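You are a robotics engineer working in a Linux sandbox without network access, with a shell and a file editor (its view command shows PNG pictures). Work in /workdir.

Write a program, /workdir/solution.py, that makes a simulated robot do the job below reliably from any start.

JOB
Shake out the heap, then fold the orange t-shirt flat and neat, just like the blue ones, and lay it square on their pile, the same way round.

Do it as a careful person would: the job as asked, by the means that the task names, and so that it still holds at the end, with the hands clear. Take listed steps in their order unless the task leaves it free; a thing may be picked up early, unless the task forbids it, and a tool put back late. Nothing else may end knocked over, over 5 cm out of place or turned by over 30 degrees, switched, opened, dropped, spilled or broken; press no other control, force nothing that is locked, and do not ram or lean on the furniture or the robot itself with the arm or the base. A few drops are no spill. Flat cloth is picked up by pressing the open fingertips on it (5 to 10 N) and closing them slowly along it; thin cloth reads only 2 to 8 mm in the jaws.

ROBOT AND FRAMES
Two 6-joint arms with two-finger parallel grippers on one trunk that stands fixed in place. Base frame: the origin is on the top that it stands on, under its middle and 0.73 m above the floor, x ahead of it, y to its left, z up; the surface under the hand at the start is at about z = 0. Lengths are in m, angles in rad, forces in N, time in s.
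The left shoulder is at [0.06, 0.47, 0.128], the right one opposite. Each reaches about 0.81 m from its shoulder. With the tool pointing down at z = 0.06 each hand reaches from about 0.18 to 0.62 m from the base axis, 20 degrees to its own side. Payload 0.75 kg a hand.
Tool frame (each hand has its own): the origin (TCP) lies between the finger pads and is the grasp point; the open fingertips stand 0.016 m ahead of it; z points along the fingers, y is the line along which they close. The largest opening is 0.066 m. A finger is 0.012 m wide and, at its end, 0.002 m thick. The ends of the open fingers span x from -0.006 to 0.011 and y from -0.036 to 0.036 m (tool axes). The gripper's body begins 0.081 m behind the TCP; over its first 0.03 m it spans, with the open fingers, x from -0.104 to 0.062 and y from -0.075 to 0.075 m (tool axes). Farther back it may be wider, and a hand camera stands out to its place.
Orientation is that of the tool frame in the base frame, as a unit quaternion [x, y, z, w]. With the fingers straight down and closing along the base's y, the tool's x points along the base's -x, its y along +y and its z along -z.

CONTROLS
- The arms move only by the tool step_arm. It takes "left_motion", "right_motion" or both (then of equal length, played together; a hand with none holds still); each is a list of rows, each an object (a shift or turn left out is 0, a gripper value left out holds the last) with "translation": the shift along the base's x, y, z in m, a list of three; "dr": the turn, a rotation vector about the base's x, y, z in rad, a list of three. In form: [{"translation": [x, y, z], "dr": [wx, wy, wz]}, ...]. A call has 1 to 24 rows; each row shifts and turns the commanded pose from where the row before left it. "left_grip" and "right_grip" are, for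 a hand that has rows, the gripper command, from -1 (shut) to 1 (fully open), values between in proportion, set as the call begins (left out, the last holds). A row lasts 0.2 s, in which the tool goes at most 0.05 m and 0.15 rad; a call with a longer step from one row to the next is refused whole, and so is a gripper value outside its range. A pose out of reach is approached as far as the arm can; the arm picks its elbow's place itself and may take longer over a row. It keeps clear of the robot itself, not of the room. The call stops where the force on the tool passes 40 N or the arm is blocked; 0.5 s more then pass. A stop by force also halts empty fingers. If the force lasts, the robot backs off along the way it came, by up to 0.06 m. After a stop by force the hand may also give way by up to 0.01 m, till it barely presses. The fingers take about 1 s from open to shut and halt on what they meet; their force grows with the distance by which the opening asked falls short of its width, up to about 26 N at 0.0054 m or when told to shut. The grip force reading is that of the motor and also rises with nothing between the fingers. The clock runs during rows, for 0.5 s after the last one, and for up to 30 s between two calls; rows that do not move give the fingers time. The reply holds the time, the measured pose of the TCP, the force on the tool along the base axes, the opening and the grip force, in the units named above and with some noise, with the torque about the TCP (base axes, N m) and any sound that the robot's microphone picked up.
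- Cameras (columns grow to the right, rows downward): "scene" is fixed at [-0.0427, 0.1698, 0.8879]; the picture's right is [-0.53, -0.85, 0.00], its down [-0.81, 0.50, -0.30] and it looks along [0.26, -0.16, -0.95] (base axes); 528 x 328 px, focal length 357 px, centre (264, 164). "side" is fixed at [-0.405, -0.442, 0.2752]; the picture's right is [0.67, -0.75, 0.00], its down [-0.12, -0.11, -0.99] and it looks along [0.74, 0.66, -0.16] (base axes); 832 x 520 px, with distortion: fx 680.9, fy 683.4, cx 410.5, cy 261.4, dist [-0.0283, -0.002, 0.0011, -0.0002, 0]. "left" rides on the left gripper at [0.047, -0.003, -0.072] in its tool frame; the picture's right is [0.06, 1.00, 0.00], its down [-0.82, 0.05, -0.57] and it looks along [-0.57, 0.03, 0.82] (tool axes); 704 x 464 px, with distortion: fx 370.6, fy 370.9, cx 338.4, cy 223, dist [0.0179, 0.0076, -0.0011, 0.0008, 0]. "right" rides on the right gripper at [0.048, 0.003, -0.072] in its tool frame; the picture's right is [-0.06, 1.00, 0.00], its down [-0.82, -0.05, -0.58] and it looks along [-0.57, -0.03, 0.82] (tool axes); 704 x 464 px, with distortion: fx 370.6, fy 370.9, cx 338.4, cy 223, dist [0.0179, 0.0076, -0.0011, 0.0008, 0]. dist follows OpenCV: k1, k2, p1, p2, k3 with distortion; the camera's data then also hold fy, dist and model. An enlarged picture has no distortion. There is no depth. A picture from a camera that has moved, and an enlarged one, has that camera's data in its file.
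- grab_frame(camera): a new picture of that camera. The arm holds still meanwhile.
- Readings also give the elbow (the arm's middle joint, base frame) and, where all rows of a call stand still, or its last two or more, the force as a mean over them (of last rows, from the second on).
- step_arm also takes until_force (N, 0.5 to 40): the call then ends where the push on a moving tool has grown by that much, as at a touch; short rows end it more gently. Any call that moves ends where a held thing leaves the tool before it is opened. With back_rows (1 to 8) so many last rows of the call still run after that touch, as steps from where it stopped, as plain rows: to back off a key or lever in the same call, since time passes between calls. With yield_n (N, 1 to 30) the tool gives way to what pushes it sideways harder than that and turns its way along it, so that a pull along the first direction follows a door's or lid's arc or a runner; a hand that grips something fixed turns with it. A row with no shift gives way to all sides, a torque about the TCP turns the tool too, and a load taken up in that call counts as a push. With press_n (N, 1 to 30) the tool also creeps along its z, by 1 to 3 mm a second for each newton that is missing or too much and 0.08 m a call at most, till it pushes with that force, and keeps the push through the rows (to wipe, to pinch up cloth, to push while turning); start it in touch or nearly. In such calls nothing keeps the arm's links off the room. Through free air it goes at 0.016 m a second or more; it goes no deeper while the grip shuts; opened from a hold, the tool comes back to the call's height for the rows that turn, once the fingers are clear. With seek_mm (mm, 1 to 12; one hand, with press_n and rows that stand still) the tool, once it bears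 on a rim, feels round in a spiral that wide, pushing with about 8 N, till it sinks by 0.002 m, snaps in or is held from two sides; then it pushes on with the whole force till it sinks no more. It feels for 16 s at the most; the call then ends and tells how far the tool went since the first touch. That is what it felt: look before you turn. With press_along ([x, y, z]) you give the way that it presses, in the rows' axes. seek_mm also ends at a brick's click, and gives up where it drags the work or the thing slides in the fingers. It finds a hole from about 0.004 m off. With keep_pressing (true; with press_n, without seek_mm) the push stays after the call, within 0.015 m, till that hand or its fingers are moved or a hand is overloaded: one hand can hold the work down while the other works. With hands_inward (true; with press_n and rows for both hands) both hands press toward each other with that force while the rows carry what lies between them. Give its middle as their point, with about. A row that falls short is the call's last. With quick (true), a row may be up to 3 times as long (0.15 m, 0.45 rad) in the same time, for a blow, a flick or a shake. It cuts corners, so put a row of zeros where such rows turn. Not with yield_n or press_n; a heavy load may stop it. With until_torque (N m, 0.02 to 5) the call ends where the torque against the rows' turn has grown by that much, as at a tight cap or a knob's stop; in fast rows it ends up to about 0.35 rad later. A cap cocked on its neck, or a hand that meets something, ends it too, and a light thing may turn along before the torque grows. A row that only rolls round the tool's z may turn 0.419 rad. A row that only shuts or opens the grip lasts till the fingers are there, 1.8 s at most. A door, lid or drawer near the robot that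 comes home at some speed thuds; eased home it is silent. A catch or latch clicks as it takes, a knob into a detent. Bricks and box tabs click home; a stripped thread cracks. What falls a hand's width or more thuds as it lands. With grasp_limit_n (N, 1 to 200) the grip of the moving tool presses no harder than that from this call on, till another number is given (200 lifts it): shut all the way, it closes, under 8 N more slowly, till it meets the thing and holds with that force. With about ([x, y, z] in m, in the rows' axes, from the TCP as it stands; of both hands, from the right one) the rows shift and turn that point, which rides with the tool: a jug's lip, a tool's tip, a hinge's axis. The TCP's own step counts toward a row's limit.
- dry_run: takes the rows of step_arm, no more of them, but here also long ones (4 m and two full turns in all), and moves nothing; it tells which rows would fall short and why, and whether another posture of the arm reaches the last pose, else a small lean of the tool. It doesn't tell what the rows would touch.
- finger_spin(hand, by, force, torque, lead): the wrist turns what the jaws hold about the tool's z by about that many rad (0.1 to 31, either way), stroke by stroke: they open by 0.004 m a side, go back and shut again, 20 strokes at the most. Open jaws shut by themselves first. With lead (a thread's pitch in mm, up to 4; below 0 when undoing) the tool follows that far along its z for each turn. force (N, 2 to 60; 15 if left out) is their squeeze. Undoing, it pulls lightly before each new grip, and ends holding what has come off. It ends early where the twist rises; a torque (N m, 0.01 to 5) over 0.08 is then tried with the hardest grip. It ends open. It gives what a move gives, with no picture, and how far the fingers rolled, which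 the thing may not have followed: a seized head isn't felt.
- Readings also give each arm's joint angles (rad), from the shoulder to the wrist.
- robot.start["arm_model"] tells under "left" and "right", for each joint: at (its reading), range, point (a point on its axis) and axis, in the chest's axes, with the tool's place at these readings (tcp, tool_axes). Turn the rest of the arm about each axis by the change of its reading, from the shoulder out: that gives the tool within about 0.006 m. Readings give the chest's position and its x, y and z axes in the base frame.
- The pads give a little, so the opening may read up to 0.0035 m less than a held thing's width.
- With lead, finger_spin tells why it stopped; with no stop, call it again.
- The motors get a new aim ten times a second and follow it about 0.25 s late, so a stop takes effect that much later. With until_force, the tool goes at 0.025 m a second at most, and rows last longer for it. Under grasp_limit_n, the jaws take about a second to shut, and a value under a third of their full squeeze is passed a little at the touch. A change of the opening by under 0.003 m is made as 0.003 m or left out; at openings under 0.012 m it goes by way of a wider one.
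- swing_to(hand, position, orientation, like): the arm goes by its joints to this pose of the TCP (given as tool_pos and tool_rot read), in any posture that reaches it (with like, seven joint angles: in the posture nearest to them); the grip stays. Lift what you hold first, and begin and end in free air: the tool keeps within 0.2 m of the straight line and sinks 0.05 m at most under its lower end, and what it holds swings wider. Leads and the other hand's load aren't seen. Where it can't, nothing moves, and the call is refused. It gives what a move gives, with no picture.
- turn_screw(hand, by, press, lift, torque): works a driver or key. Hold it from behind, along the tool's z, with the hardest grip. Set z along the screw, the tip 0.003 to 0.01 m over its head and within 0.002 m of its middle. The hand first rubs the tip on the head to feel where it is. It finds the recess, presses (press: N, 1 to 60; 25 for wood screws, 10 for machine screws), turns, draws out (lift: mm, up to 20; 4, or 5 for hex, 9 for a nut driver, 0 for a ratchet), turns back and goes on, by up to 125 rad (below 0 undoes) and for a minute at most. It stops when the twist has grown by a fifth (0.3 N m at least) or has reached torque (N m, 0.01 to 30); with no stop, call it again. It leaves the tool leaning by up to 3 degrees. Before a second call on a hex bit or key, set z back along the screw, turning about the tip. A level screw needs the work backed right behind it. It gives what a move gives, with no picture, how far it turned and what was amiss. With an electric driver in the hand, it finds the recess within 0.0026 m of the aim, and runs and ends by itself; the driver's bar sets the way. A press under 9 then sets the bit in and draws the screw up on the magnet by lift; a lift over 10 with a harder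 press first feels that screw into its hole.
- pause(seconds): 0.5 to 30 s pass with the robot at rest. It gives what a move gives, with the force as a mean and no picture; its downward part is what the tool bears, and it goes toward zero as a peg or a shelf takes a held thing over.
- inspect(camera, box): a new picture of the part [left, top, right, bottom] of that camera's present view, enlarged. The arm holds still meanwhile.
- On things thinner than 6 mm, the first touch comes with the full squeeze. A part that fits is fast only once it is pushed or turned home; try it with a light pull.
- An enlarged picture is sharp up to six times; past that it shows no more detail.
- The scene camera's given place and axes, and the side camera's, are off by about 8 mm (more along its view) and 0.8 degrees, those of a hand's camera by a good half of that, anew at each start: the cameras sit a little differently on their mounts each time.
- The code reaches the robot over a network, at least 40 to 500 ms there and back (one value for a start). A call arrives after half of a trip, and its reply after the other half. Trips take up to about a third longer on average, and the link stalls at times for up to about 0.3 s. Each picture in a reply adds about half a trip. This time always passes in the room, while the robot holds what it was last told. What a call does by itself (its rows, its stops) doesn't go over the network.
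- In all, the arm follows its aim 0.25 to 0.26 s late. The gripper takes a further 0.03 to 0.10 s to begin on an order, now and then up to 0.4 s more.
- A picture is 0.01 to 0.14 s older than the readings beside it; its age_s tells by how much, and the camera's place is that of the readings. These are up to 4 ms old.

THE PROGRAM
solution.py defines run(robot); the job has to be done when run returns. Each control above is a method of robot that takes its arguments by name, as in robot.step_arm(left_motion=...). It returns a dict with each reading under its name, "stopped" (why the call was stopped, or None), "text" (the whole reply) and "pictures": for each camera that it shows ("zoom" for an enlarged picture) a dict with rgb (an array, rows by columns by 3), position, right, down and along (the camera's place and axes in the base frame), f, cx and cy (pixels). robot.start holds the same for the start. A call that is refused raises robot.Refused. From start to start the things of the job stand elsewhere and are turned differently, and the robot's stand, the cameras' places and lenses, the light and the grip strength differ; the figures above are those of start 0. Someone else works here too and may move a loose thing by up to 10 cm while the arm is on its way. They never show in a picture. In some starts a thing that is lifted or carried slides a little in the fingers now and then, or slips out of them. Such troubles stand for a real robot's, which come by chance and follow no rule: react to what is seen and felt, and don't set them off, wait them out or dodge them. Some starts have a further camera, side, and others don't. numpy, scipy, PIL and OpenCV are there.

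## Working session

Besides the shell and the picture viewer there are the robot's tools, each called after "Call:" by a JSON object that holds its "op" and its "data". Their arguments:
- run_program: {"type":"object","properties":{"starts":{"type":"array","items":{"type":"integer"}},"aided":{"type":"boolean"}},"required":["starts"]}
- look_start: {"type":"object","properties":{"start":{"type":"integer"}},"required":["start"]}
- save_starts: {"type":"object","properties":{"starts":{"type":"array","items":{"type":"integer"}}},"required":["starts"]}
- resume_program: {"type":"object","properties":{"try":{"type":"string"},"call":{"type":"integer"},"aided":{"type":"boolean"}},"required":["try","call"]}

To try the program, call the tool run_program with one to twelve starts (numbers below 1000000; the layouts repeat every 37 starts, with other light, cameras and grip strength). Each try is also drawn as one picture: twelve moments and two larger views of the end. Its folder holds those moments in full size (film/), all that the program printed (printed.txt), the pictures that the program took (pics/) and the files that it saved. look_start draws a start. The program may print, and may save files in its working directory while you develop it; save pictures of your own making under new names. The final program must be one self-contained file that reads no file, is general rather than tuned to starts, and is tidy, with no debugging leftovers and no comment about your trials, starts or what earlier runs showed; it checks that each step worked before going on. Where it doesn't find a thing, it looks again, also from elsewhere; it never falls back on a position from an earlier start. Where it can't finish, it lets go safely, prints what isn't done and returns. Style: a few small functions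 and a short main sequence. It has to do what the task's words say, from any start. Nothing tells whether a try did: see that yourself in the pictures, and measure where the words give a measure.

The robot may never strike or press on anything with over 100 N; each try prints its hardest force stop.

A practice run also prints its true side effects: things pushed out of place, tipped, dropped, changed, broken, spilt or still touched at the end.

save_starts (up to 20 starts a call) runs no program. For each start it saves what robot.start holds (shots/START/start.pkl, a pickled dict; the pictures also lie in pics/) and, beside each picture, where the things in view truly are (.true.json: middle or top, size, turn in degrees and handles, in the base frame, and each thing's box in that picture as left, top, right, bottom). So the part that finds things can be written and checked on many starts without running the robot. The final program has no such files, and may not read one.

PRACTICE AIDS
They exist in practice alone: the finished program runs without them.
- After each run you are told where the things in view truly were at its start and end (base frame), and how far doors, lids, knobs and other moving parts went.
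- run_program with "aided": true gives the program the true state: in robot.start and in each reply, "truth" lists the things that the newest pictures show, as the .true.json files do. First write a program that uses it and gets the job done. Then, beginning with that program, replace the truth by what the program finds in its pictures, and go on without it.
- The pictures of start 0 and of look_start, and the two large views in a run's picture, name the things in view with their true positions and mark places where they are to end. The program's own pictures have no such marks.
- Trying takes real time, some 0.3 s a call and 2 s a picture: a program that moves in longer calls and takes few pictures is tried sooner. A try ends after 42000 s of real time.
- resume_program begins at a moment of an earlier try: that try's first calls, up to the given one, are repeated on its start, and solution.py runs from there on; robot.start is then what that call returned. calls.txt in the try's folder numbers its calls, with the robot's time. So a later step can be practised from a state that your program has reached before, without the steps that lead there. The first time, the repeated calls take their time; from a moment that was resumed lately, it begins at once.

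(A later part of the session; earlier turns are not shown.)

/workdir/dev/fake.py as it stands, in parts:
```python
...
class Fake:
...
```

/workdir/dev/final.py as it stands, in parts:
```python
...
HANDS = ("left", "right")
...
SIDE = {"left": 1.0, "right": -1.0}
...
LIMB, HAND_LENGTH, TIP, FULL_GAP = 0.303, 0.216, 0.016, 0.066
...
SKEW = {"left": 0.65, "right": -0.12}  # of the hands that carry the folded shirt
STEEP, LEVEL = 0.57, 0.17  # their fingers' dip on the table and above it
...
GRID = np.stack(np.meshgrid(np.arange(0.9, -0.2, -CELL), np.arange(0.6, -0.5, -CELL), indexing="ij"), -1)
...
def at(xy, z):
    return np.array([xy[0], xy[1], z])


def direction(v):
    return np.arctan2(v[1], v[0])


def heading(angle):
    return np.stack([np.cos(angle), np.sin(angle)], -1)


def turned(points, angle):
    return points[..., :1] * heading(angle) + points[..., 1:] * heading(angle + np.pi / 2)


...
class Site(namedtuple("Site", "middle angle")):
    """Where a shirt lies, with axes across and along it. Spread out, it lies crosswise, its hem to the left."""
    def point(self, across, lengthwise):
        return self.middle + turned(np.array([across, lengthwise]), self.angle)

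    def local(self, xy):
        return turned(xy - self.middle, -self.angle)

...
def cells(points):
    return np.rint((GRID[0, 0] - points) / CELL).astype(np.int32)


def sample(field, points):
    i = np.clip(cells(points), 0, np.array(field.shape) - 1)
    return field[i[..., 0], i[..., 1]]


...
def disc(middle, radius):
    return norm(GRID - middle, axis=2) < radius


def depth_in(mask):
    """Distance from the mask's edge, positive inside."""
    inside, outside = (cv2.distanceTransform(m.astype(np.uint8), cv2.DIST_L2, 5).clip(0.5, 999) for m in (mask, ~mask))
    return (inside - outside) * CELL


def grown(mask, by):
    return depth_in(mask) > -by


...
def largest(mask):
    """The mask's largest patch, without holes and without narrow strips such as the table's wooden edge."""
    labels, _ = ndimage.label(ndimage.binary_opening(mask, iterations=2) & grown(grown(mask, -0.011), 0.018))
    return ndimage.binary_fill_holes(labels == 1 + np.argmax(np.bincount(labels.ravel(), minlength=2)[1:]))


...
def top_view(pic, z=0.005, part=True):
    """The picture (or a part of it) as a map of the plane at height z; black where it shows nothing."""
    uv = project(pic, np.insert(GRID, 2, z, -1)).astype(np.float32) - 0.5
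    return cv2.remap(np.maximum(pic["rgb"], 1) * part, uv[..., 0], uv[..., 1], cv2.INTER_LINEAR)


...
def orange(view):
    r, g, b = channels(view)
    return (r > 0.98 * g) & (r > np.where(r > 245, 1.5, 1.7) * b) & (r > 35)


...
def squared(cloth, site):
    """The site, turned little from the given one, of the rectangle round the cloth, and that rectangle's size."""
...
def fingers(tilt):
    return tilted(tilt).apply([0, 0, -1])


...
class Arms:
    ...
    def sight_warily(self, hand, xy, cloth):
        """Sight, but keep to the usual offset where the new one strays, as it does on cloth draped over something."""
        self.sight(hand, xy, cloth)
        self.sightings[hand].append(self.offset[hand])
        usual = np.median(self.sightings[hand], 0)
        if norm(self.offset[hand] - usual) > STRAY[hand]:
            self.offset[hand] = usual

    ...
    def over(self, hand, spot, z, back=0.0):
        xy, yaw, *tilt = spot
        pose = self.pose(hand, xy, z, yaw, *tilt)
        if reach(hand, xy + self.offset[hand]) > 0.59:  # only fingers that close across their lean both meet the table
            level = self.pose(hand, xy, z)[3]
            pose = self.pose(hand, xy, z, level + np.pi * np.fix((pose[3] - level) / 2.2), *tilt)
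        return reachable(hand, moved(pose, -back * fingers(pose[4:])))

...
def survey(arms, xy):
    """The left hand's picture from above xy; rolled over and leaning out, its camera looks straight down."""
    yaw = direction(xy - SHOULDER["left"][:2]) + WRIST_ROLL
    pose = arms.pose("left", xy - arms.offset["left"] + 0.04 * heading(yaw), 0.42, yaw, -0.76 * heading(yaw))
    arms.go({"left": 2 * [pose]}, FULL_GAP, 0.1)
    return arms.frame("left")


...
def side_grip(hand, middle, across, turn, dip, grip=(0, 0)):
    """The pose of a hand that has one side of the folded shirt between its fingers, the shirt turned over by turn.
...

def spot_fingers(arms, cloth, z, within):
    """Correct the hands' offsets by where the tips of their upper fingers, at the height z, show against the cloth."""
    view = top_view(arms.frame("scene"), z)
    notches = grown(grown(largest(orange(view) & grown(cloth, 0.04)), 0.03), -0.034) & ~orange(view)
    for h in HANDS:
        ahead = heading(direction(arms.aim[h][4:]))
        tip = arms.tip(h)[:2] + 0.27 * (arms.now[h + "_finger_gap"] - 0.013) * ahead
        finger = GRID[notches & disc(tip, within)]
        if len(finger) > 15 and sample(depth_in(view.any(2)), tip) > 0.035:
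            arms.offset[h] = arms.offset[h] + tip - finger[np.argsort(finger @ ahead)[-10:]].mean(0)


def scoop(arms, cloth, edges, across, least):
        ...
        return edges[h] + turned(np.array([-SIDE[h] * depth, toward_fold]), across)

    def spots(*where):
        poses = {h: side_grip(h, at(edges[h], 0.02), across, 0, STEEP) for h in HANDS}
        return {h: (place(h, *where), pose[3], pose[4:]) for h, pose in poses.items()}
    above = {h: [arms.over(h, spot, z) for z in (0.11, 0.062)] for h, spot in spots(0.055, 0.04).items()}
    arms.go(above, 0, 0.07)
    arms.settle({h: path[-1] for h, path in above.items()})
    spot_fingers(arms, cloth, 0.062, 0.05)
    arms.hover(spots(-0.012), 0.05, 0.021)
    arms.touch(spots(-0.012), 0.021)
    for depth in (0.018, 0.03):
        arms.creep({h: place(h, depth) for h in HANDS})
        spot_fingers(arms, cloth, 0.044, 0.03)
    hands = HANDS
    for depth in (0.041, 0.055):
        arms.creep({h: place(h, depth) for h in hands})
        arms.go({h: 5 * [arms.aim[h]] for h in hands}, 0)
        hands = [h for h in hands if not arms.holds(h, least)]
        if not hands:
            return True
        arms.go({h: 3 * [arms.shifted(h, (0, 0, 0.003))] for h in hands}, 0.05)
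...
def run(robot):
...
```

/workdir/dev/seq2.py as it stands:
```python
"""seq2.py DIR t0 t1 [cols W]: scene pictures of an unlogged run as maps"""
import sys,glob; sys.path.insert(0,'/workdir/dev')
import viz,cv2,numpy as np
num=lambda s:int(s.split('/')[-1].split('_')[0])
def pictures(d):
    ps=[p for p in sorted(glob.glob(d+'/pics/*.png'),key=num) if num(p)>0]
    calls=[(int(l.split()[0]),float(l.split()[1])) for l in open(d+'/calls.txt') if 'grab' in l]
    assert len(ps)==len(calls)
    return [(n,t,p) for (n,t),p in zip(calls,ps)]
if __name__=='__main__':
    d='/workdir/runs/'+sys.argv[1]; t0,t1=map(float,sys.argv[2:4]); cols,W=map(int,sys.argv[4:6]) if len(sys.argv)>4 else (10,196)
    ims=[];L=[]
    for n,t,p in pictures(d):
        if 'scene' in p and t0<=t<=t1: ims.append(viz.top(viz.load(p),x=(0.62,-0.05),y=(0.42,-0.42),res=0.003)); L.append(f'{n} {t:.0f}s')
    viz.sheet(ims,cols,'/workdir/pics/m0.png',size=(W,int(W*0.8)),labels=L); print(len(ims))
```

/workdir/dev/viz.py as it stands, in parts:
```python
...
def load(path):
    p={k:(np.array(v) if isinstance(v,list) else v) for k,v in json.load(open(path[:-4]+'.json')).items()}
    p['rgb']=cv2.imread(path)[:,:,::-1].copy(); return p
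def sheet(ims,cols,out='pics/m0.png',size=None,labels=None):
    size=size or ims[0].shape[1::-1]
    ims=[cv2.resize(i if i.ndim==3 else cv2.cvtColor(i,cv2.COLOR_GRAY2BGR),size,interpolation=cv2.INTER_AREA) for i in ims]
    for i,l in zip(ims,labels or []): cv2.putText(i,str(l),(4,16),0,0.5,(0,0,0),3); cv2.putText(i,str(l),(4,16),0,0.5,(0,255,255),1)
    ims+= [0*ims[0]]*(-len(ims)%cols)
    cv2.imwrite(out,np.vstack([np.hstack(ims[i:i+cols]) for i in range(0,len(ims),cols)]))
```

```bash
cd /workdir && python3 - <<'EOF'
import glob,subprocess
def st(p,f): return int(subprocess.check_output(['stat','-c',f,p]))
for r in ('041','045','047','049','051','052'):
    ds=glob.glob(f'runs/{r}_*'); t0=min(st(d,'%W') for d in ds); rows=[]
    for d in ds:
        L=open(d+'/calls.txt').readlines(); sim=float(L[-1].split()[1]); b=st(d,'%W')-t0; e=st(d+'/calls.txt','%Z')-t0
        rows.append((e,b,sim,len(L)))
    print(r); print('  '+' | '.join(f'{b//60}-{e//60}min {sim:.0f}s {n}c {(e-b)/sim:.1f}' for e,b,sim,n in sorted(rows)))
EOF
ls -l --time-style=full-iso dev/*.py pics/* | awk '{print $6,substr($7,1,8),$9}' | sort | awk '$1<="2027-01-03"' | tail -60
```

```text
041
  0-55min 275s 151c 12.1 | 0-60min 297s 149c 12.1 | 0-60min 381s 194c 9.5 | 0-61min 343s 180c 10.7 | 0-61min 321s 153c 11.5 | 0-61min 345s 199c 10.7 | 0-69min 381s 194c 10.9 | 0-71min 381s 177c 11.1 | 0-73min 383s 183c 11.5 | 0-74min 382s 192c 11.7 | 0-76min 403s 211c 11.4 | 0-128min 1039s 550c 7.4
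045
  0-75min 402s 196c 11.3 | 0-83min 1614s 1022c 3.1 | 0-93min 485s 255c 11.6 | 0-99min 486s 234c 12.2 | 0-99min 517s 296c 11.5 | 0-100min 482s 264c 12.4 | 0-100min 528s 233c 11.5 | 0-101min 482s 233c 12.6 | 0-101min 450s 267c 13.5 | 0-103min 612s 312c 10.1 | 0-105min 643s 295c 9.8 | 0-106min 570s 336c 11.2
047
  0-65min 274s 169c 14.3 | 0-66min 267s 166c 15.0 | 0-82min 404s 206c 12.3 | 0-85min 401s 185c 12.6 | 0-85min 369s 210c 13.9 | 0-94min 439s 254c 12.8 | 0-96min 471s 235c 12.2 | 0-101min 435s 253c 14.1 | 0-104min 476s 243c 13.2 | 0-105min 527s 296c 12.0 | 0-106min 509s 304c 12.5 | 0-109min 517s 304c 12.6
049
  0-126min 612s 324c 12.4 | 0-127min 613s 368c 12.5 | 0-130min 662s 316c 11.8 | 0-132min 656s 318c 12.1 | 0-134min 602s 356c 13.4 | 0-135min 603s 318c 13.4 | 0-136min 633s 376c 12.9 | 0-143min 704s 379c 12.2 | 0-144min 679s 435c 12.7 | 0-148min 747s 444c 11.9 | 0-150min 772s 456c 11.7 | 0-152min 795s 442c 11.5
051
  0-110min 361s 207c 18.2 | 0-121min 468s 235c 15.5 | 0-125min 405s 184c 18.6 | 0-135min 462s 221c 17.5 | 0-150min 500s 290c 18.1 | 0-167min 606s 338c 16.6 | 0-178min 711s 320c 15.1 | 0-196min 782s 430c 15.1 | 0-257min 1180s 625c 13.1 | 0-266min 1211s 686c 13.2 | 0-276min 1373s 728c 12.1 | 0-325min 1688s 959c 11.6
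052
  0-200min 482s 266c 25.0 | 0-254min 627s 353c 24.3 | 0-255min 641s 304c 23.9 | 0-324min 834s 482c 23.3 | 0-435min 1261s 608c 20.7 | 0-464min 1944s 914c 14.4 | 0-494min 1660s 948c 17.9 | 0-495min 1669s 914c 17.8 | 0-529min 1980s 1082c 16.0 | 0-558min 1954s 1134c 17.1 | 0-573min 2409s 1182c 14.3 | 0-580min 2339s 1104c 14.9
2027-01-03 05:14:33 dev/viz.py
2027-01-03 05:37:30 dev/strip.py
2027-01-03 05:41:42 dev/core.py
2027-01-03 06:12:41 dev/shape.py
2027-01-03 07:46:22 dev/job_v1_foldhang.py
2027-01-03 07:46:22 dev/resume.py
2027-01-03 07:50:51 dev/ed.py
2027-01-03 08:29:29 dev/job_v2_openhang.py
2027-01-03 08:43:56 dev/job_v3.py
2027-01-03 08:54:26 dev/tr.py
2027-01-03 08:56:08 dev/job_v4_foldside.py
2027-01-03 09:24:38 dev/job_v5_open2.py
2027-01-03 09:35:24 dev/job_v6_pins.py
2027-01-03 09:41:40 dev/job_v7_dprime.py
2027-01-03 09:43:27 dev/pv.py
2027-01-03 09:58:22 dev/tt.py
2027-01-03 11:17:58 dev/job_v8_031.py
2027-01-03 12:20:53 dev/job_v9_032.py
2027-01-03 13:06:05 dev/job_v10_037.py
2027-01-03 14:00:30 dev/job_v11_039.py
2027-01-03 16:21:01 dev/exp1.py
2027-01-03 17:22:11 dev/brief.py
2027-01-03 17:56:26 dev/job_v12_040.py
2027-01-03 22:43:24 dev/z.py
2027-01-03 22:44:03 dev/end.py
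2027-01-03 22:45:57 dev/pk.py
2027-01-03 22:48:03 dev/job_v13_041.py
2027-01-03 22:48:03 dev/kin.py
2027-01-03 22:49:16 dev/judge.py
```

```bash
cd /workdir && cp dev/final.py solution.py && cp dev/final.py dev/final_053.py && cat > /tmp/fk.py <<'EOF'
import sys; sys.path.insert(0,'/workdir/dev')
import final, numpy as np
sys.modules['job']=final
import fake
n=int(sys.argv[1])
def above(arms):
    final.survey(arms,np.array([0.55,0.25])); return final.Site(np.array([0.55,0.25]),0.9),np.array([0.197,0.224])
final.pile_from_above=above
f=fake.Fake(n); f.site=final.Site(np.zeros(2),0); f.variant=0; final.run(f); print(n,f.s['time_s'],len(f.warn))
EOF
timeout 150 python3 /tmp/fk.py 0; awk 'length>120' solution.py | wc -l; python3 -m pyflakes solution.py 2>&1 | head
```

```text
Done: the orange shirt lies folded on the pile.
0 229.5 0
0
python3.13: No module named pyflakes
```

```bash
cd /workdir && cat > dev/replay_sight.py <<'EOF'
"""replay_sight.py DIR: the hands' sightings, replayed from the recorded pictures"""
import sys; sys.path.insert(0,'/workdir/dev')
import viz,cv2,numpy as np,json
from final import *
from seq2 import pictures,num
M={'left':(np.array([0.047,-0.003,-0.072]),np.array([[0.06,1,0],[-0.82,0.05,-0.57],[-0.57,0.03,0.82]])),'right':(np.array([0.048,0.003,-0.072]),np.array([[-0.06,1,0],[-0.82,-0.05,-0.58],[-0.57,-0.03,0.82]]))}
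class R(Arms):
    def __init__(s): s.offset={h:np.zeros(2) for h in HANDS}; s.sightings={h:[] for h in HANDS}; s.now={h+'_finger_gap':0.038 for h in HANDS}
    def frame(s,c): return s.pic
    def measured(s,h): return s.t
a=R(); mm=lambda v:np.rint(1000*np.array(v)).astype(int); hand=sys.argv[2]
for n,t,p in pictures('/workdir/runs/'+sys.argv[1]):
    if 'scene' in p: last=p; continue
    h='left' if 'left' in p else 'right'
    if h!=hand: continue
    j=json.load(open(p[:-4]+'.json')); Rm=np.array([j['right'],j['down'],j['along']]).T@M[h][1]
    a.t=j['position']+Rm@((0,0,TIP)-M[h][0])
    if a.t[2]>0.1: continue
    a.pic=viz.load(p); cloth=largest(orange(top_view(viz.load(last)))&(GRID[...,0]>-0.03))
    xy=(a.t+0.05*Rm[:,2])[:2]-a.offset[h]; a.sight_warily(h,xy,cloth)
    print(f'#{num(p)} {t:.0f}s at',mm(xy),'seen',mm(a.sightings[h][-1]),'used',mm(a.offset[h]))
EOF
timeout 200 python3 dev/replay_sight.py 052_start167878 right; cat runs/052_start167878/pics/000_scene.json | head -c 600; echo; sed -n 838,862p runs/052_start167878/calls.txt | tr '\n' ';'
```

```text
#18 31s at [147   6] seen [ 10 -16] used [ 10 -16]
#54 96s at [ 141 -121] seen [ 10 -20] used [ 10 -20]
#71 128s at [365 -69] seen [ 10 -20] used [ 10 -20]
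#89 162s at [ 278 -165] seen [  4 -24] used [  4 -24]
#113 205s at [186 -54] seen [  4 -18] used [  4 -18]
#128 232s at [ 278 -126] seen [  6 -24] used [  6 -24]
#151 275s at [ 251 -175] seen [  6 -26] used [  6 -26]
#182 335s at [102 -81] seen [  8 -20] used [  8 -20]
#196 362s at [350 -21] seen [ 10 -18] used [ 10 -18]
#212 397s at [ 195 -180] seen [ 12 -22] used [ 12 -22]
#234 445s at [ 132 -288] seen [  8 -24] used [  8 -24]
#250 480s at [ 363 -118] seen [  0 -26] used [  0 -26]
#271 525s at [ 362 -147] seen [ -2 -32] used [ -2 -32]
#285 553s at [ 364 -133] seen [  2 -28] used [  2 -28]
#305 598s at [ 369 -148] seen [ -2 -34] used [ -2 -34]
#319 632s at [417 -82] seen [ -2 -34] used [ -2 -34]
#340 675s at [ 307 -132] seen [  0 -38] used [  0 -38]
#354 703s at [ 341 -149] seen [-12 -36] used [-12 -36]
#369 738s at [ 336 -189] seen [ -2 -30] used [ -2 -30]
#384 772s at [ 370 -115] seen [ -2 -36] used [ -2 -36]
#404 817s at [ 369 -157] seen [ -6 -36] used [ -6 -36]
#418 851s at [432 -94] seen [ -2 -30] used [ -2 -30]
#440 897s at [ 292 -134] seen [  2 -36] used [  2 -36]
#455 931s at [ 369 -152] seen [ -4 -38] used [ -4 -38]
#474 971s at [ 363 -143] seen [ -8 -40] used [ -8 -40]
#489 1005s at [ 306 -135] seen [-10 -42] used [-10 -42]
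#504 1041s at [ 330 -155] seen [ -8 -38] used [ -8 -38]
#518 1074s at [ 337 -106] seen [ -6 -38] used [ -6 -38]
#545 1136s at [232 -73] seen [ -2 -26] used [ -2 -26]
#558 1162s at [  19 -265] seen [ 12 -12] used [ 12 -12]
#572 1189s at [ 242 -171] seen [  4 -26] used [  4 -26]
#587 1223s at [ 259 -233] seen [  2 -28] used [  2 -28]
#608 1266s at [ 251 -137] seen [  6 -30] used [  6 -30]
#623 1295s at [ 337 -179] seen [ -2 -18] used [ -2 -18]
#644 1339s at [  50 -285] seen [ 14 -12] used [ 14 -12]
#658 1367s at [ 296 -171] seen [ 14 -12] used [ 14 -12]
#672 1399s at [ 323 -161] seen [ 16 -18] used [ 16 -18]
#686 1427s at [ 374 -139] seen [ 16 -20] used [ 16 -20]
#708 1474s at [156  -3] seen [ 10 -20] used [ 10 -20]
#722 1501s at [ 342 -151] seen [  6 -26] used [  6 -26]
#743 1545s at [180 177] seen [ 10 -28] used [ 10 -28]
#765 1593s at [314 -23] seen [  6 -28] used [  6 -28]
#785 1635s at [ 343 -134] seen [  2 -32] used [  2 -32]
#800 1670s at [ 358 -145] seen [ -2 -36] used [ -2 -36]
#825 1717s at [ 429 -100] seen [  4 -30] used [  4 -30]
#843 1754s at [117 105] seen [  8 -20] used [  8 -20]
#930 1920s at [128  16] seen [ 10 -18] used [ 10 -18]
#950 1962s at [324 -76] seen [  8 -20] used [  8 -20]
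#971 2010s at [ 270 -129] seen [  8 -24] used [  8 -24]
#986 2040s at [ 369 -125] seen [  4 -26] used [  4 -26]
#1007 2086s at [ 260 -208] seen [ -4 -34] used [ -4 -34]
#1022 2121s at [ 373 -144] seen [ -8 -38] used [ -8 -38]
#1041 2154s at [ 410 -103] seen [  2 -32] used [  2 -32]
#1059 2190s at [ 73 104] seen [ 10 -18] used [ 10 -18]
{"position": [-0.0801, 0.0646, 0.8973], "right": [-0.5554, -0.8316, 0.0], "down": [-0.7798, 0.5208, -0.3474], "along": [0.2889, -0.1929, -0.9377], "f": 315.2, "cx": 264.0, "cy": 164.0, "age_s": 0.03}
838 1804.7 s step_arm;839 1808.2 s step_arm;840 1808.6 s grab_frame;841 1809.3 s grab_frame;842 1812.8 s step_arm;843 1814.1 s step_arm;844 1814.5 s grab_frame;845 1816.6 s step_arm;846 1817.8 s step_arm;847 1820.1 s step_arm;848 1822.8 s step_arm;849 1823.2 s grab_frame;850 1825.2 s step_arm;851 1825.6 s grab_frame;852 1827.7 s step_arm;853 1831.0 s step_arm;854 1832.5 s step_arm;855 1834.4 s step_arm;856 1836.9 s step_arm;857 1838.4 s step_arm;858 1839.7 s step_arm;859 1842.0 s step_arm;860 1846.1 s step_arm;861 1846.5 s grab_frame;862 1850.2 s step_arm;
```

```bash
cd /workdir && cat > dev/replay_scoop.py <<'EOF'
import sys; sys.path.insert(0,'/workdir/dev')
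import viz,cv2,numpy as np,json
from final import *
from seq2 import pictures,num
P={n:p for n,t,p in pictures('/workdir/runs/052_start167878')}
mm=lambda v:np.rint(1000*np.array(v)).astype(int)
class R(Arms):
    def __init__(s): s.offset={'left':np.zeros(2),'right':np.array([0.008,-0.02])}
a=R(); ims=[];L=[]
for look,rest in ((841,(844,849,851)),(861,(864,869,871)),(1064,(1067,1072,1074)),(1084,(1087,1092,1094))):
    cloth=largest(orange(top_view(viz.load(P[look])))&(GRID[...,0]>-0.03))
    site,size=squared(cloth,Site(np.array([0.16,-0.2]),2.0))
    across, b = site.angle % np.pi, np.clip(2 * size[1] - 0.445, 0.065, 0.09) - size[1] / 2
    row = GRID[cloth & (abs(site.local(GRID)[..., 1] - b) < 0.01)]
    edges = {h: site.point(site.local(row[np.argmax(SIDE[h] * row @ heading(across))])[0], b) for h in HANDS}
    def place(h, depth, toward_fold=0.0):
        toward_fold += np.interp(depth, (0.018, 0.041, 0.055), (-0.023 * np.tan(SKEW[h]), 0, 0.01))
        return edges[h] + turned(np.array([-SIDE[h] * depth, toward_fold]), across)
    print(look,mm(site.middle),round(site.angle,2),mm(size),{h:mm(e) for h,e in edges.items()})
    for n,z,w in zip(rest,(0.062,0.044,0.044),((0.055,0.04),(0.018,),(0.03,))):
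        v=top_view(viz.load(P[n]),z); im=v[:,:,::-1].copy()
        notches = grown(grown(largest(orange(v) & grown(cloth, 0.04)), 0.03), -0.034) & ~orange(v); im[notches]=(255,0,255)
        im=cv2.resize(im,None,fx=2,fy=2,interpolation=cv2.INTER_CUBIC)
        for h in HANDS:
            pose=side_grip(h, at(edges[h], 0.02), across, 0, STEEP); o=a.over(h,(place(h,*w),pose[3],pose[4:]),z)
            if look==841: print('  ',n,h,np.round(o,3),'wrist',np.round(o[:3]-HAND_LENGTH*fingers(o[4:]),3))
            c=2*cells(place(h,*w))[::-1]; cv2.circle(im,tuple(map(int,c)),3,(0,255,0),-1); cv2.line(im,tuple(map(int,c)),tuple(map(int,2*cells(place(h,*w)-0.1*fingers(o[4:])[:2])[::-1])),(0,255,0),1)
        ims.append(im[460:920,560:1060]); L.append(str(n))
viz.sheet(ims,3,'/workdir/pics/m0.png',labels=L)
EOF
timeout 100 python3 dev/replay_scoop.py
```

```text
841 [ 151 -195] 1.91 [227 238] {'left': array([165, -75]), 'right': array([ 239, -283])}
   844 left [ 0.136 -0.143  0.062  1.695 -0.327 -0.845] wrist [0.198 0.015 0.195]
   844 right [ 0.181 -0.268  0.062  0.219 -0.218  0.977] wrist [ 0.221 -0.446  0.179]
   849 left [ 0.188 -0.086  0.044  2.528 -0.327 -0.845] wrist [0.249 0.073 0.177]
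   849 right [ 0.238 -0.287  0.044  0.219 -0.218  0.977] wrist [ 0.278 -0.465  0.161]
   851 left [ 0.183 -0.1    0.044  2.478 -0.327 -0.845] wrist [0.244 0.058 0.177]
   851 right [ 0.235 -0.275  0.044  0.219 -0.218  0.977] wrist [ 0.275 -0.453  0.161]
861 [ 149 -198] 1.76 [232 238] {'left': array([182, -84]), 'right': array([ 223, -297])}
1064 [ 146 -189] 1.91 [234 248] {'left': array([164, -62]), 'right': array([ 241, -279])}
1084 [ 143 -189] 1.9 [234 246] {'left': array([161, -62]), 'right': array([ 235, -279])}
```

View /workdir/pics/m0.png

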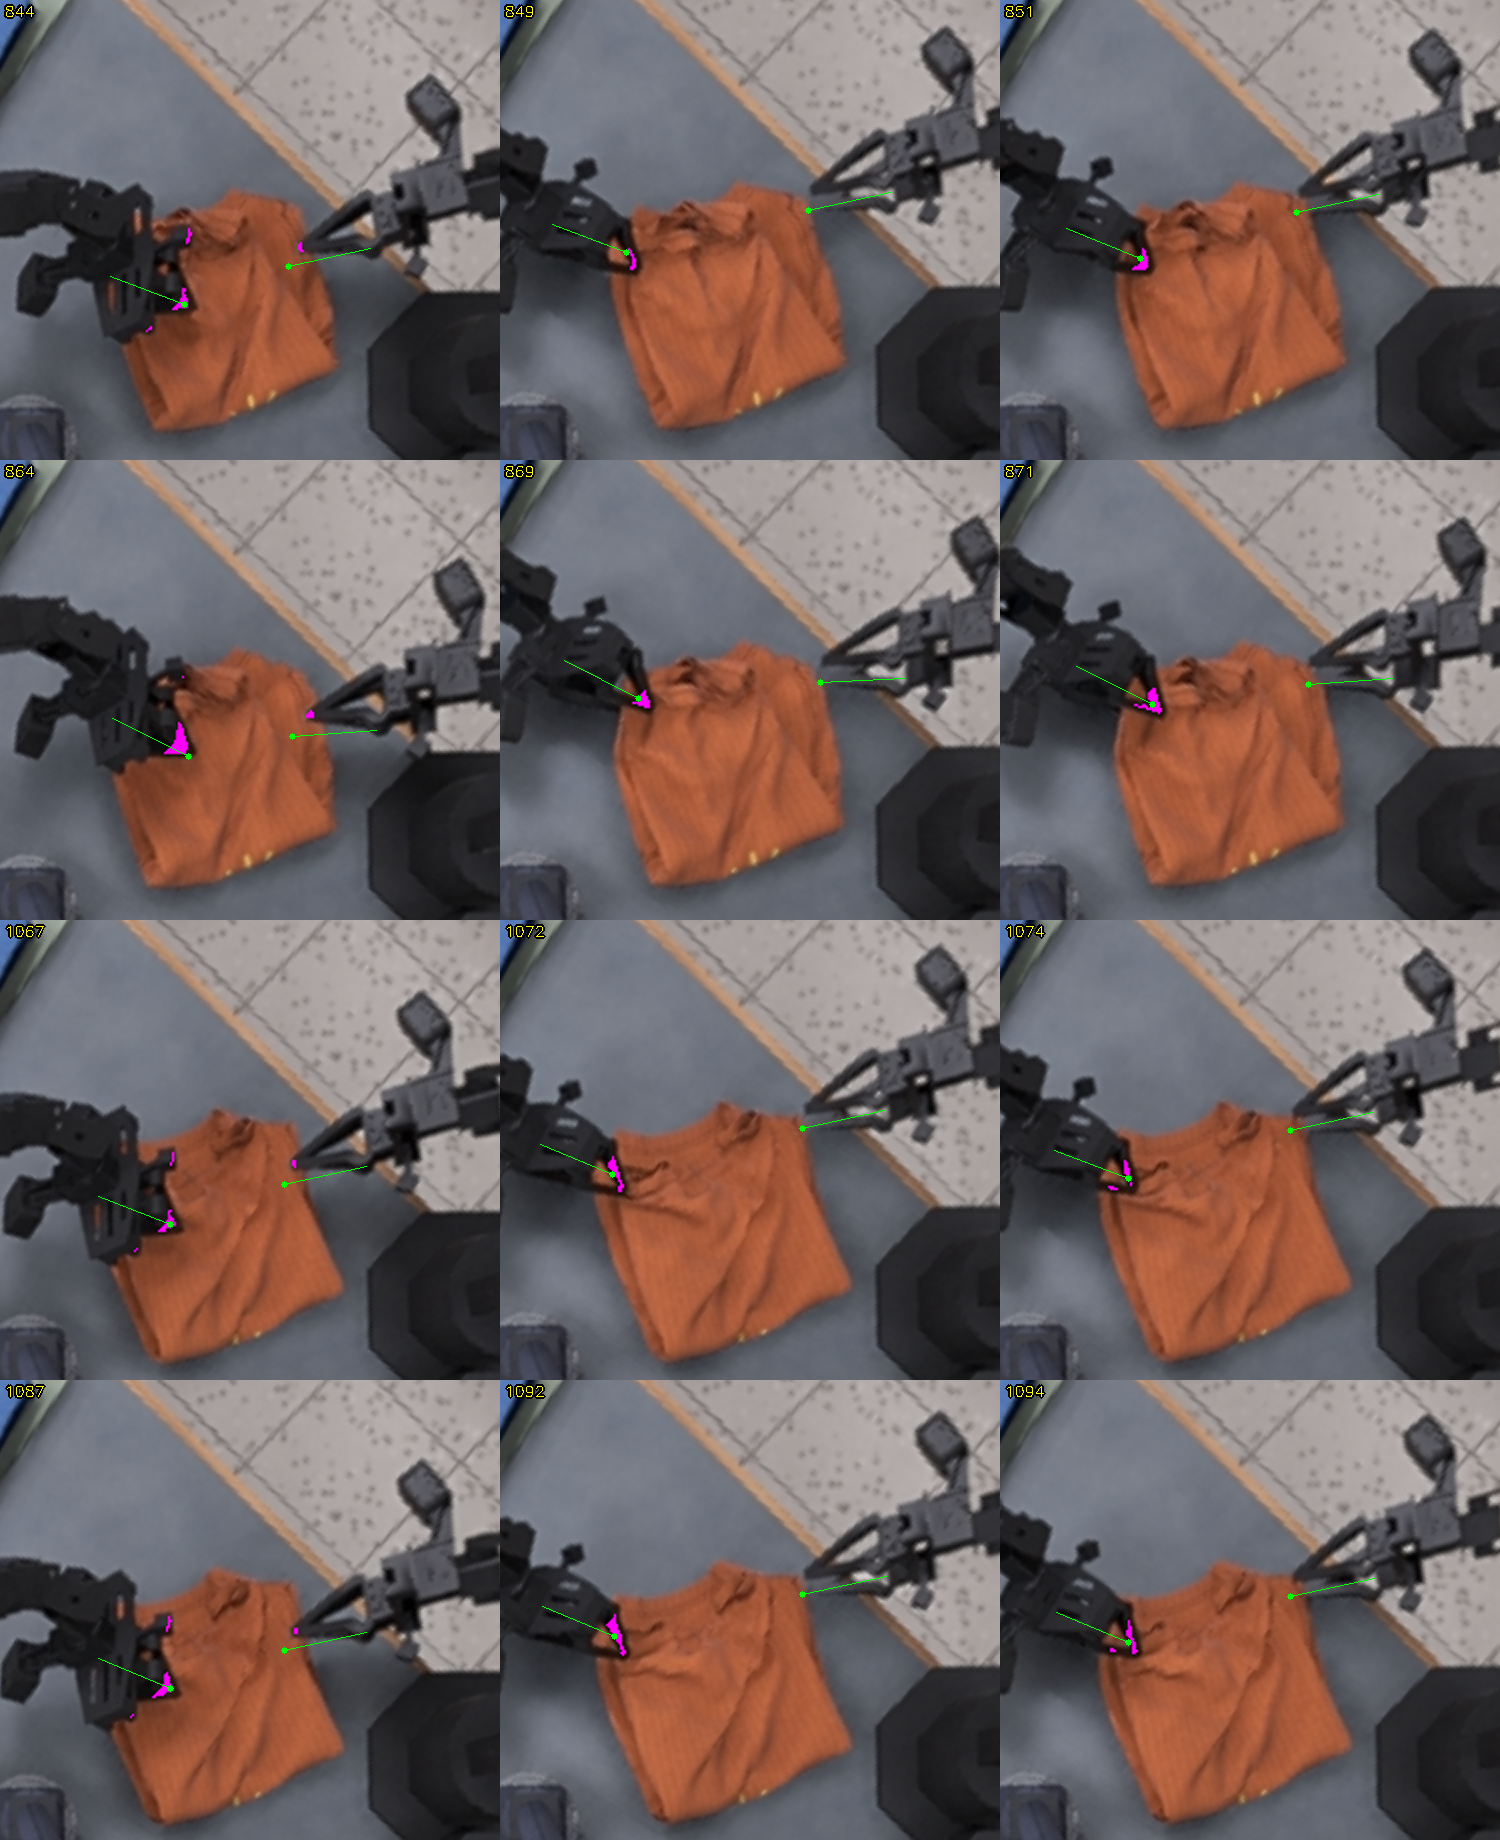

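```bash
cd /workdir && cat > dev/replay_scoop2.py <<'EOF'
import sys,glob; sys.path.insert(0,'/workdir/dev')
import viz,cv2,numpy as np,json
from final import *
from seq2 import pictures,num
mm=lambda v:np.rint(1000*np.array(v)).astype(int)
ims=[];L=[]
for d in sorted(glob.glob('/workdir/runs/05[12]_*')):
    P=pictures(d); since=99
    for i,(n,t,p) in enumerate(P):
        if 'left' in p:
            j=json.load(open(p[:-4]+'.json'))
            if j['position'][2]>0.4 and j['along'][2]<-0.9 and j['position'][0]>0.35: since=0
        since+=1
        if not(4<since<20 and i+2<len(P) and all('scene' in q[2] for q in P[i-1:i+3]) and P[i+1][0]-n in(5,7) and P[i+2][0]-P[i+1][0] in (2,3) and 2<=n-P[i-1][0]<=6): continue
        cloth=largest(orange(top_view(viz.load(P[i-1][2])))&(GRID[...,0]>-0.03))
        site,size=squared(cloth,Site(np.array([0.16,-0.2]),1.85))
        across, b = site.angle % np.pi, np.clip(2 * size[1] - 0.445, 0.065, 0.09) - size[1] / 2
        row = GRID[cloth & (abs(site.local(GRID)[..., 1] - b) < 0.01)]
        edges = {h: site.point(site.local(row[np.argmax(SIDE[h] * row @ heading(across))])[0], b) for h in HANDS}
        v=top_view(viz.load(p),0.062); im=v[:,:,::-1].copy()
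        notches = grown(grown(largest(orange(v) & grown(cloth, 0.04)), 0.03), -0.034) & ~orange(v); im[notches]=(255,0,255); out=[]
        for h in HANDS:
            tip=edges[h] + turned(np.array([-SIDE[h] * 0.055, 0.05]), across); ahead=heading(direction(side_grip(h, at(edges[h], 0.02), across, 0, STEEP)[4:]))
            f=GRID[notches&disc(tip,0.05)]; out+=[h,len(f),mm(tip-f[np.argsort(f@ahead)[-10:]].mean(0)) if len(f) else None,'view',mm(sample(depth_in(v.any(2)),tip))]
            cv2.circle(im,tuple(map(int,cells(tip)[::-1])),1,(0,255,0),-1)
        print(d.split('start')[-1].ljust(7),f'{t:5.0f}s',mm(site.middle),*out)
        r,c=cells(site.middle); ims.append(im[r-90:r+90,c-100:c+100]); L.append(d.split('start')[-1]+f' {t:.0f}')
viz.sheet(ims,10,'/workdir/pics/m0.png',labels=L)
EOF
timeout 200 python3 dev/replay_scoop2.py
```

```text
114595    351s [236 -70] left 41 [ 1 10] view 289 right 103 [-3 -4] view 218
114595    789s [239 -72] left 46 [6 8] view 292 right 63 [-18 -34] view 218
114595    820s [237 -73] left 44 [ 4 -8] view 289 right 0 None view 217
114595   1157s [236 -59] left 52 [2 8] view 304 right 76 [-1  1] view 223
15223     450s [237 -55] left 147 [2 3] view 353 right 110 [26 14] view 330
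15223     702s [231 -69] left 132 [4 4] view 343 right 86 [28 18] view 315
193409    312s [256 -49] left 101 [-9 -4] view 355 right 92 [-11   1] view 321
339146    762s [ 183 -123] left 54 [-28 -19] view 352 right 84 [-12   0] view 331
339146   1108s [ 183 -130] left 59 [-29 -22] view 340 right 83 [-11   2] view 325
419131    434s [234 -55] left 85 [-2 -1] view 369 right 79 [8 8] view 327
426810    407s [225 -57] left 183 [-20  -9] view 148 right 98 [0 6] view 69
487593    337s [234 -45] left 184 [ 4 -5] view 354 right 91 [ 5 13] view 304
487593    631s [230 -28] left 160 [-1 -4] view 359 right 78 [ 4 15] view 312
657118    278s [233 -57] left 79 [ 5 -2] view 387 right 85 [-15   5] view 332
657118    876s [231 -55] left 69 [10 -7] view 382 right 72 [-15   4] view 325
657118   1303s [236 -53] left 82 [12 -4] view 383 right 55 [-17   4] view 321
688015    399s [ 177 -168] left 90 [-27   6] view 339 right 76 [23 11] view 312
84446     528s [ 205 -143] left 214 [-10  -7] view 313 right 160 [-6 -6] view 292
846031    304s [213 -98] left 93 [2 6] view 397 right 142 [ -6 -10] view 359
973076    305s [261 -61] left 93 [-18 -13] view 279 right 198 [ 16 -14] view 273
167878   1814s [ 151 -195] left 42 [-1  2] view 400 right 9 [-20  11] view 493
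167878   1852s [ 149 -198] left 91 [-9 -3] view 409 right 12 [-22  16] view 487
167878   2267s [ 146 -189] left 38 [-2  1] view 391 right 7 [-22  10] view 492
167878   2305s [ 143 -189] left 52 [-1 -2] view 388 right 6 [-20  12] view 487
179566    228s [240 -46] left 136 [0 5] view 381 right 111 [-19   9] view 355
179566    572s [ 153 -206] left 62 [-4  5] view 223 right 55 [-17   7] view 203
179566    828s [ 154 -206] left 73 [0 3] view 226 right 23 [-19  11] view 220
179566   1138s [ 154 -208] left 64 [-1  4] view 221 right 22 [-16  11] view 213
179566   1522s [ 156 -207] left 77 [2 6] view 227 right 26 [-18  13] view 221
179566   1876s [ 152 -208] left 66 [0 3] view 224 right 27 [-21  12] view 216
2185      208s [244 -48] left 68 [-12  -3] view 222 right 88 [5 4] view 179
2185      559s [243 -51] left 65 [-11  -3] view 221 right 90 [3 4] view 185
249769    585s [ 194 -127] left 85 [-16 -24] view 427 right 53 [26 18] view 424
249769   1069s [ 189 -152] left 68 [-12 -25] view 437 right 51 [24 10] view 404
249769   1817s [ 186 -158] left 79 [-19 -23] view 443 right 51 [27 12] view 407
249769   2328s [ 191 -132] left 82 [-15 -20] view 425 right 48 [26 19] view 418
282350    205s [239 -48] left 40 [-2  9] view 278 right 47 [-16   4] view 225
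282350    662s [241 -36] left 74 [-5  8] view 275 right 22 [-18   9] view 212
282350   1083s [239 -57] left 82 [-3  7] view 262 right 43 [-26   7] view 221
282350   1594s [241 -43] left 47 [-9  8] view 265 right 51 [-23   6] view 221
390044    576s [226 -52] left 91 [-20 -11] view 304 right 44 [-1 10] view 234
427617    416s [230 -39] left 111 [ -5 -10] view 357 right 111 [6 6] view 347
427617    877s [235 -54] left 129 [-4 -9] view 353 right 75 [6 5] view 343
427617   1200s [233 -51] left 106 [-9 -8] view 359 right 100 [2 2] view 341
427617   1477s [239 -46] left 101 [-7 -9] view 355 right 59 [0 7] view 341
427617   1905s [238 -44] left 133 [-5 -9] view 349 right 60 [8 8] view 341
434040    421s [ 205 -117] left 116 [-2 -6] view 423 right 80 [-23   0] view 370
508365    717s [232 -70] left 136 [ 4 -8] view 307 right 137 [-1 -9] view 280
508365   1195s [234 -65] left 163 [ 2 -5] view 322 right 135 [-4 -9] view 289
538486    505s [ 211 -122] left 117 [-15 -19] view 471 right 124 [2 1] view 418
538486    835s [ 202 -133] left 100 [-17 -17] view 474 right 111 [-3  0] view 423
538486   1276s [ 196 -121] left 102 [-19 -19] view 482 right 114 [-2  3] view 438
538486   1609s [ 194 -132] left 87 [-18 -22] view 482 right 125 [ 3 -3] view 438
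838528    198s [241 -57] left 105 [ -9 -13] view 365 right 177 [ 23 -13] view 319
838528    778s [248 -69] left 110 [ -7 -13] view 358 right 143 [ 23 -14] view 306
```

View /workdir/pics/m0.png

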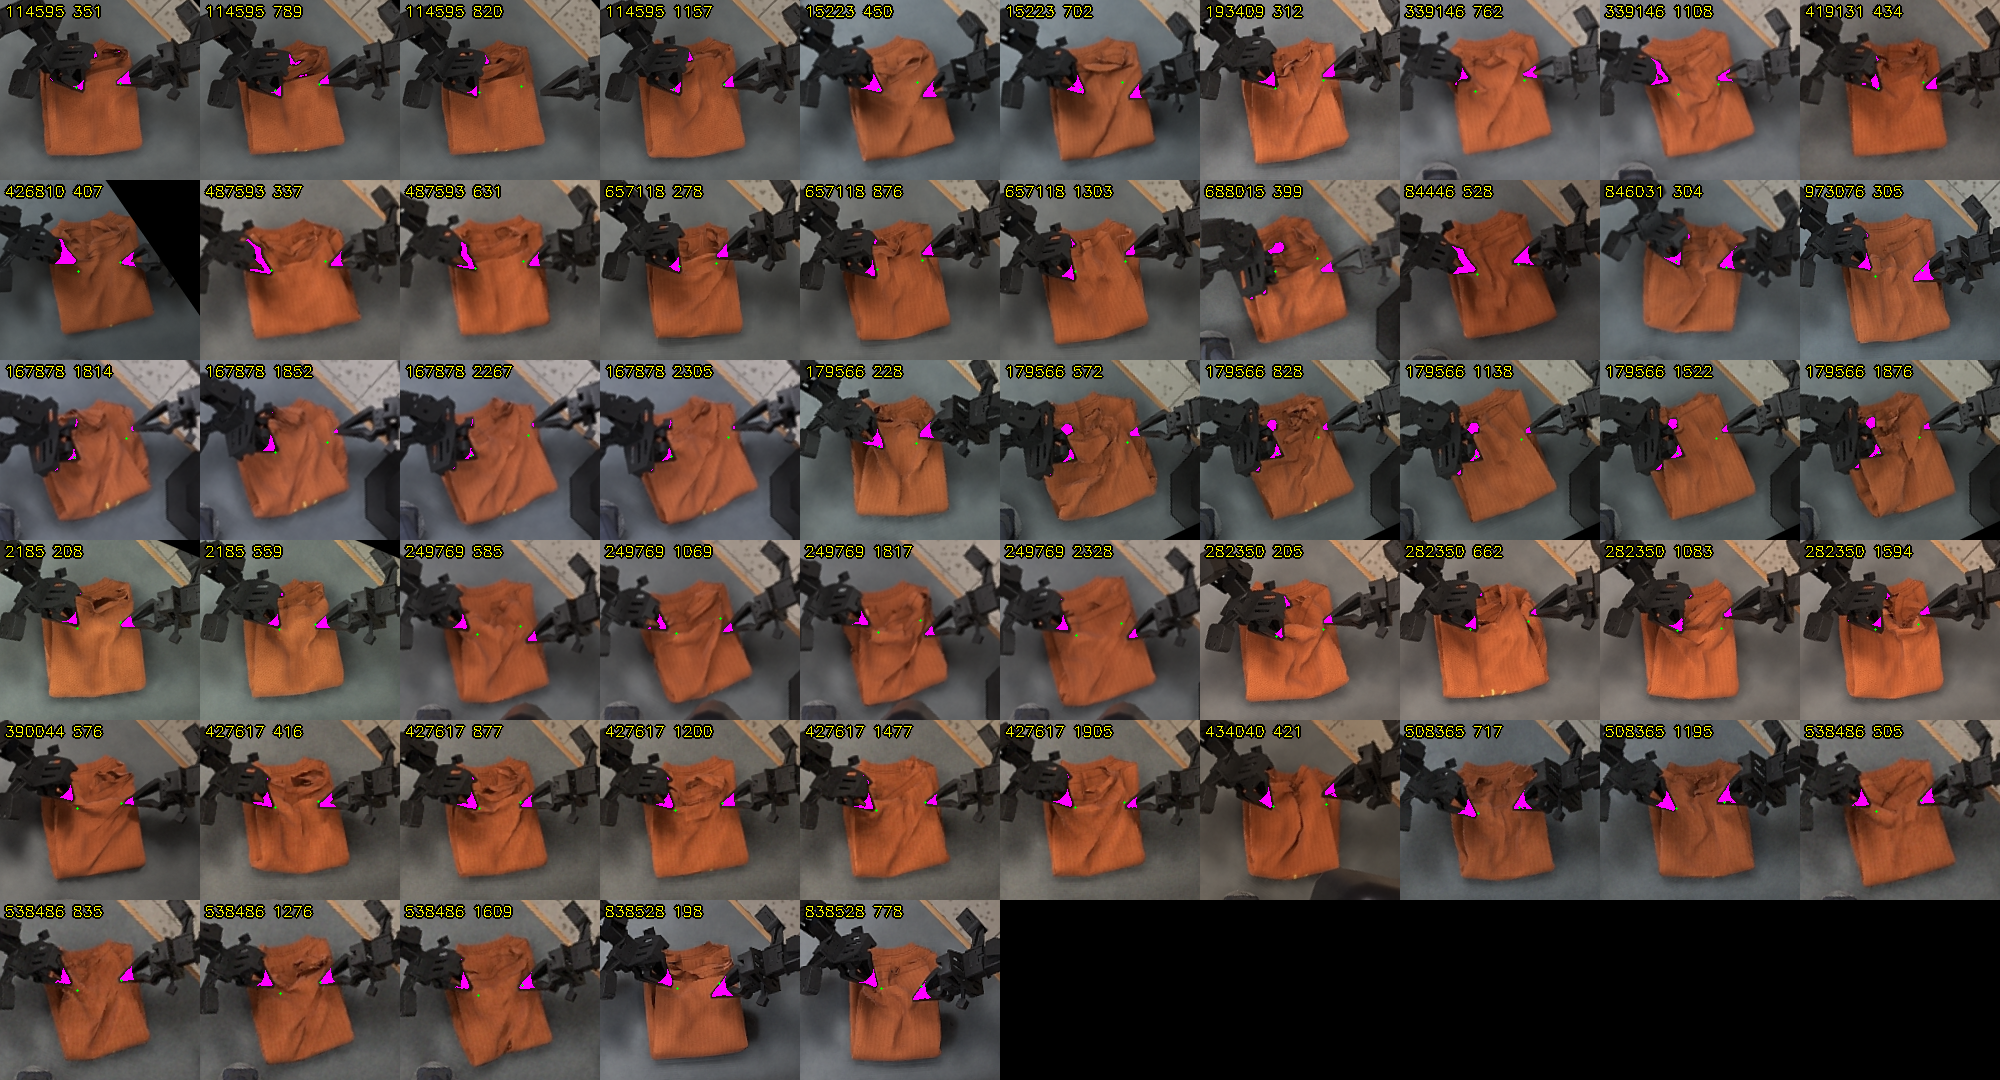

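```bash
cd /workdir && python3 - <<'EOF'
p='/workdir/dev/final.py'; s=open(p).read()
def rep(a,b):
    global s
    assert s.count(a)==1,a
    s=s.replace(a,b)
rep("def spot_fingers(arms, cloth, z, within):","def spot_fingers(arms, cloth, z, within, least_cells):")
rep("    notches = grown(grown(largest(orange(view) & grown(cloth, 0.04)), 0.03), -0.034) & ~orange(view)\n",
    "    shirt = largest(orange(view) & grown(cloth, 0.04))\n    notches = grown(grown(shirt, 0.03), -0.034) & ~shirt & ~orange(view)\n")
rep("if len(finger) > 15 and","if len(finger) >= least_cells and")
rep("spot_fingers(arms, cloth, 0.062, 0.05)","spot_fingers(arms, cloth, 0.062, 0.05, 5)")
rep("spot_fingers(arms, cloth, 0.044, 0.03)","spot_fingers(arms, cloth, 0.044, 0.03, 16)")
open(p,'w').write(s)
EOF
cat > dev/replay_scoop3.py <<'EOF'
"""old and new spot_fingers on every recorded pick-up picture"""
import sys,glob; sys.path.insert(0,'/workdir/dev')
import viz,cv2,numpy as np,json
import final as N, final_052 as O
from final import *
from seq2 import pictures,num
mm=lambda v:np.rint(1000*np.array(v)).astype(int)
class A:
    def __init__(s,pic,tips,aim,gap): s.pic,s.tips,s.aim=pic,tips,aim; s.offset={h:np.zeros(2) for h in HANDS}; s.now={h+'_finger_gap':gap for h in HANDS}
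    def frame(s,c): return s.pic
    def tip(s,h): return s.tips[h]
tot=0
for d in sorted(glob.glob(f'/workdir/runs/{sys.argv[1]}_*')):
    P=pictures(d); since=99
    for i,(n,t,p) in enumerate(P):
        if 'left' in p:
            j=json.load(open(p[:-4]+'.json'))
            if j['position'][2]>0.4 and j['along'][2]<-0.9 and j['position'][0]>0.35: since=0
        since+=1
        if not(4<since<20 and i+2<len(P) and all('scene' in q[2] for q in P[i-1:i+3]) and P[i+1][0]-n in(5,7) and P[i+2][0]-P[i+1][0] in (2,3) and 2<=n-P[i-1][0]<=6): continue
        cloth=largest(orange(top_view(viz.load(P[i-1][2])))&(GRID[...,0]>-0.03))
        site,size=squared(cloth,Site(np.array([0.16,-0.2]),1.85))
        across, b = site.angle % np.pi, np.clip(2 * size[1] - 0.445, 0.065, 0.09) - size[1] / 2
        row = GRID[cloth & (abs(site.local(GRID)[..., 1] - b) < 0.01)]
        edges = {h: site.point(site.local(row[np.argmax(SIDE[h] * row @ heading(across))])[0], b) for h in HANDS}
        def place(h, depth, toward_fold=0.0):
            toward_fold += np.interp(depth, (0.018, 0.041, 0.055), (-0.023 * np.tan(SKEW[h]), 0, 0.01))
            return edges[h] + turned(np.array([-SIDE[h] * depth, toward_fold]), across)
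        aim={h:side_grip(h, at(edges[h], 0.02), across, 0, STEEP) for h in HANDS}
        for k,(z,within,least,w,gap) in enumerate(((0.062,0.05,5,(0.055,0.04),0),(0.044,0.03,16,(0.018,),0.05),(0.044,0.03,16,(0.03,),0.05))):
            pic=viz.load(P[i+k][2]); a,c=(A(pic,{h:place(h,*w) for h in HANDS},aim,gap) for _ in range(2))
            O.spot_fingers(a,cloth,z,within); N.spot_fingers(c,cloth,z,within,least)
            for h in HANDS:
                tot+=1
                if norm(a.offset[h]-c.offset[h])>0.0005: print(d.split('start')[-1].ljust(7),f'{t:5.0f}s',k,h,'old',mm(a.offset[h]),'new',mm(c.offset[h]),P[i+k][2][-14:])
print(tot,'spottings')
EOF
(timeout 250 python3 dev/replay_scoop3.py 051 > /tmp/s51.txt 2>&1 &); timeout 250 python3 dev/replay_scoop3.py 052; cat /tmp/s51.txt
```

```text
167878   1814s 0 right old [0 0] new [-20   8] /876_scene.png
167878   1852s 0 right old [0 0] new [-22  13] /896_scene.png
167878   2267s 0 right old [0 0] new [-21   6] 1099_scene.png
167878   2267s 2 left old [-7 -9] new [-10 -10] 1106_scene.png
167878   2305s 0 right old [0 0] new [-19   9] 1119_scene.png
390044    576s 2 left old [ 10 -15] new [ -5 -11] /317_scene.png
427617    877s 1 left old [  1 -12] new [0 0] /513_scene.png
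210 spottings
114595    789s 0 right old [-18 -38] new [-5  0] /473_scene.png
339146    762s 1 left old [ 2 -2] new [0 0] /443_scene.png
487593    631s 2 left old [ 8 -4] new [0 0] /324_scene.png
657118    278s 2 right old [4 2] new [4 2] /185_scene.png
120 spottings
```

```bash
cd /workdir && cat > /tmp/a.py <<'EOF'
import sys; sys.path.insert(0,'/workdir/dev')
import viz,cv2,numpy as np
from final import *
ims=[];L=[]
for d,n in (('052_start167878',1106),('052_start390044',317),('052_start427617',513),('051_start339146',443),('051_start487593',324)):
    v=top_view(viz.load(f'/workdir/runs/{d}/pics/{n}_scene.png'),0.044); s=largest(orange(v)&(GRID[...,0]>-0.03))
    old=grown(grown(s,0.03),-0.034)&~orange(v); r,c=cells(GRID[s].mean(0))
    im=v[:,:,::-1].copy(); raw=im.copy(); im[old]=(0,255,0); im[old&~s]=(255,0,255)
    ims.append(np.vstack([cv2.resize(x[r-70:r+30,c-85:c+15],(350,350),interpolation=cv2.INTER_CUBIC) for x in (raw,im)])); L.append(d[9:])
viz.sheet(ims,5,'/workdir/pics/m0.png',labels=L)
EOF
python3 /tmp/a.py
```

```text
(no output)
```

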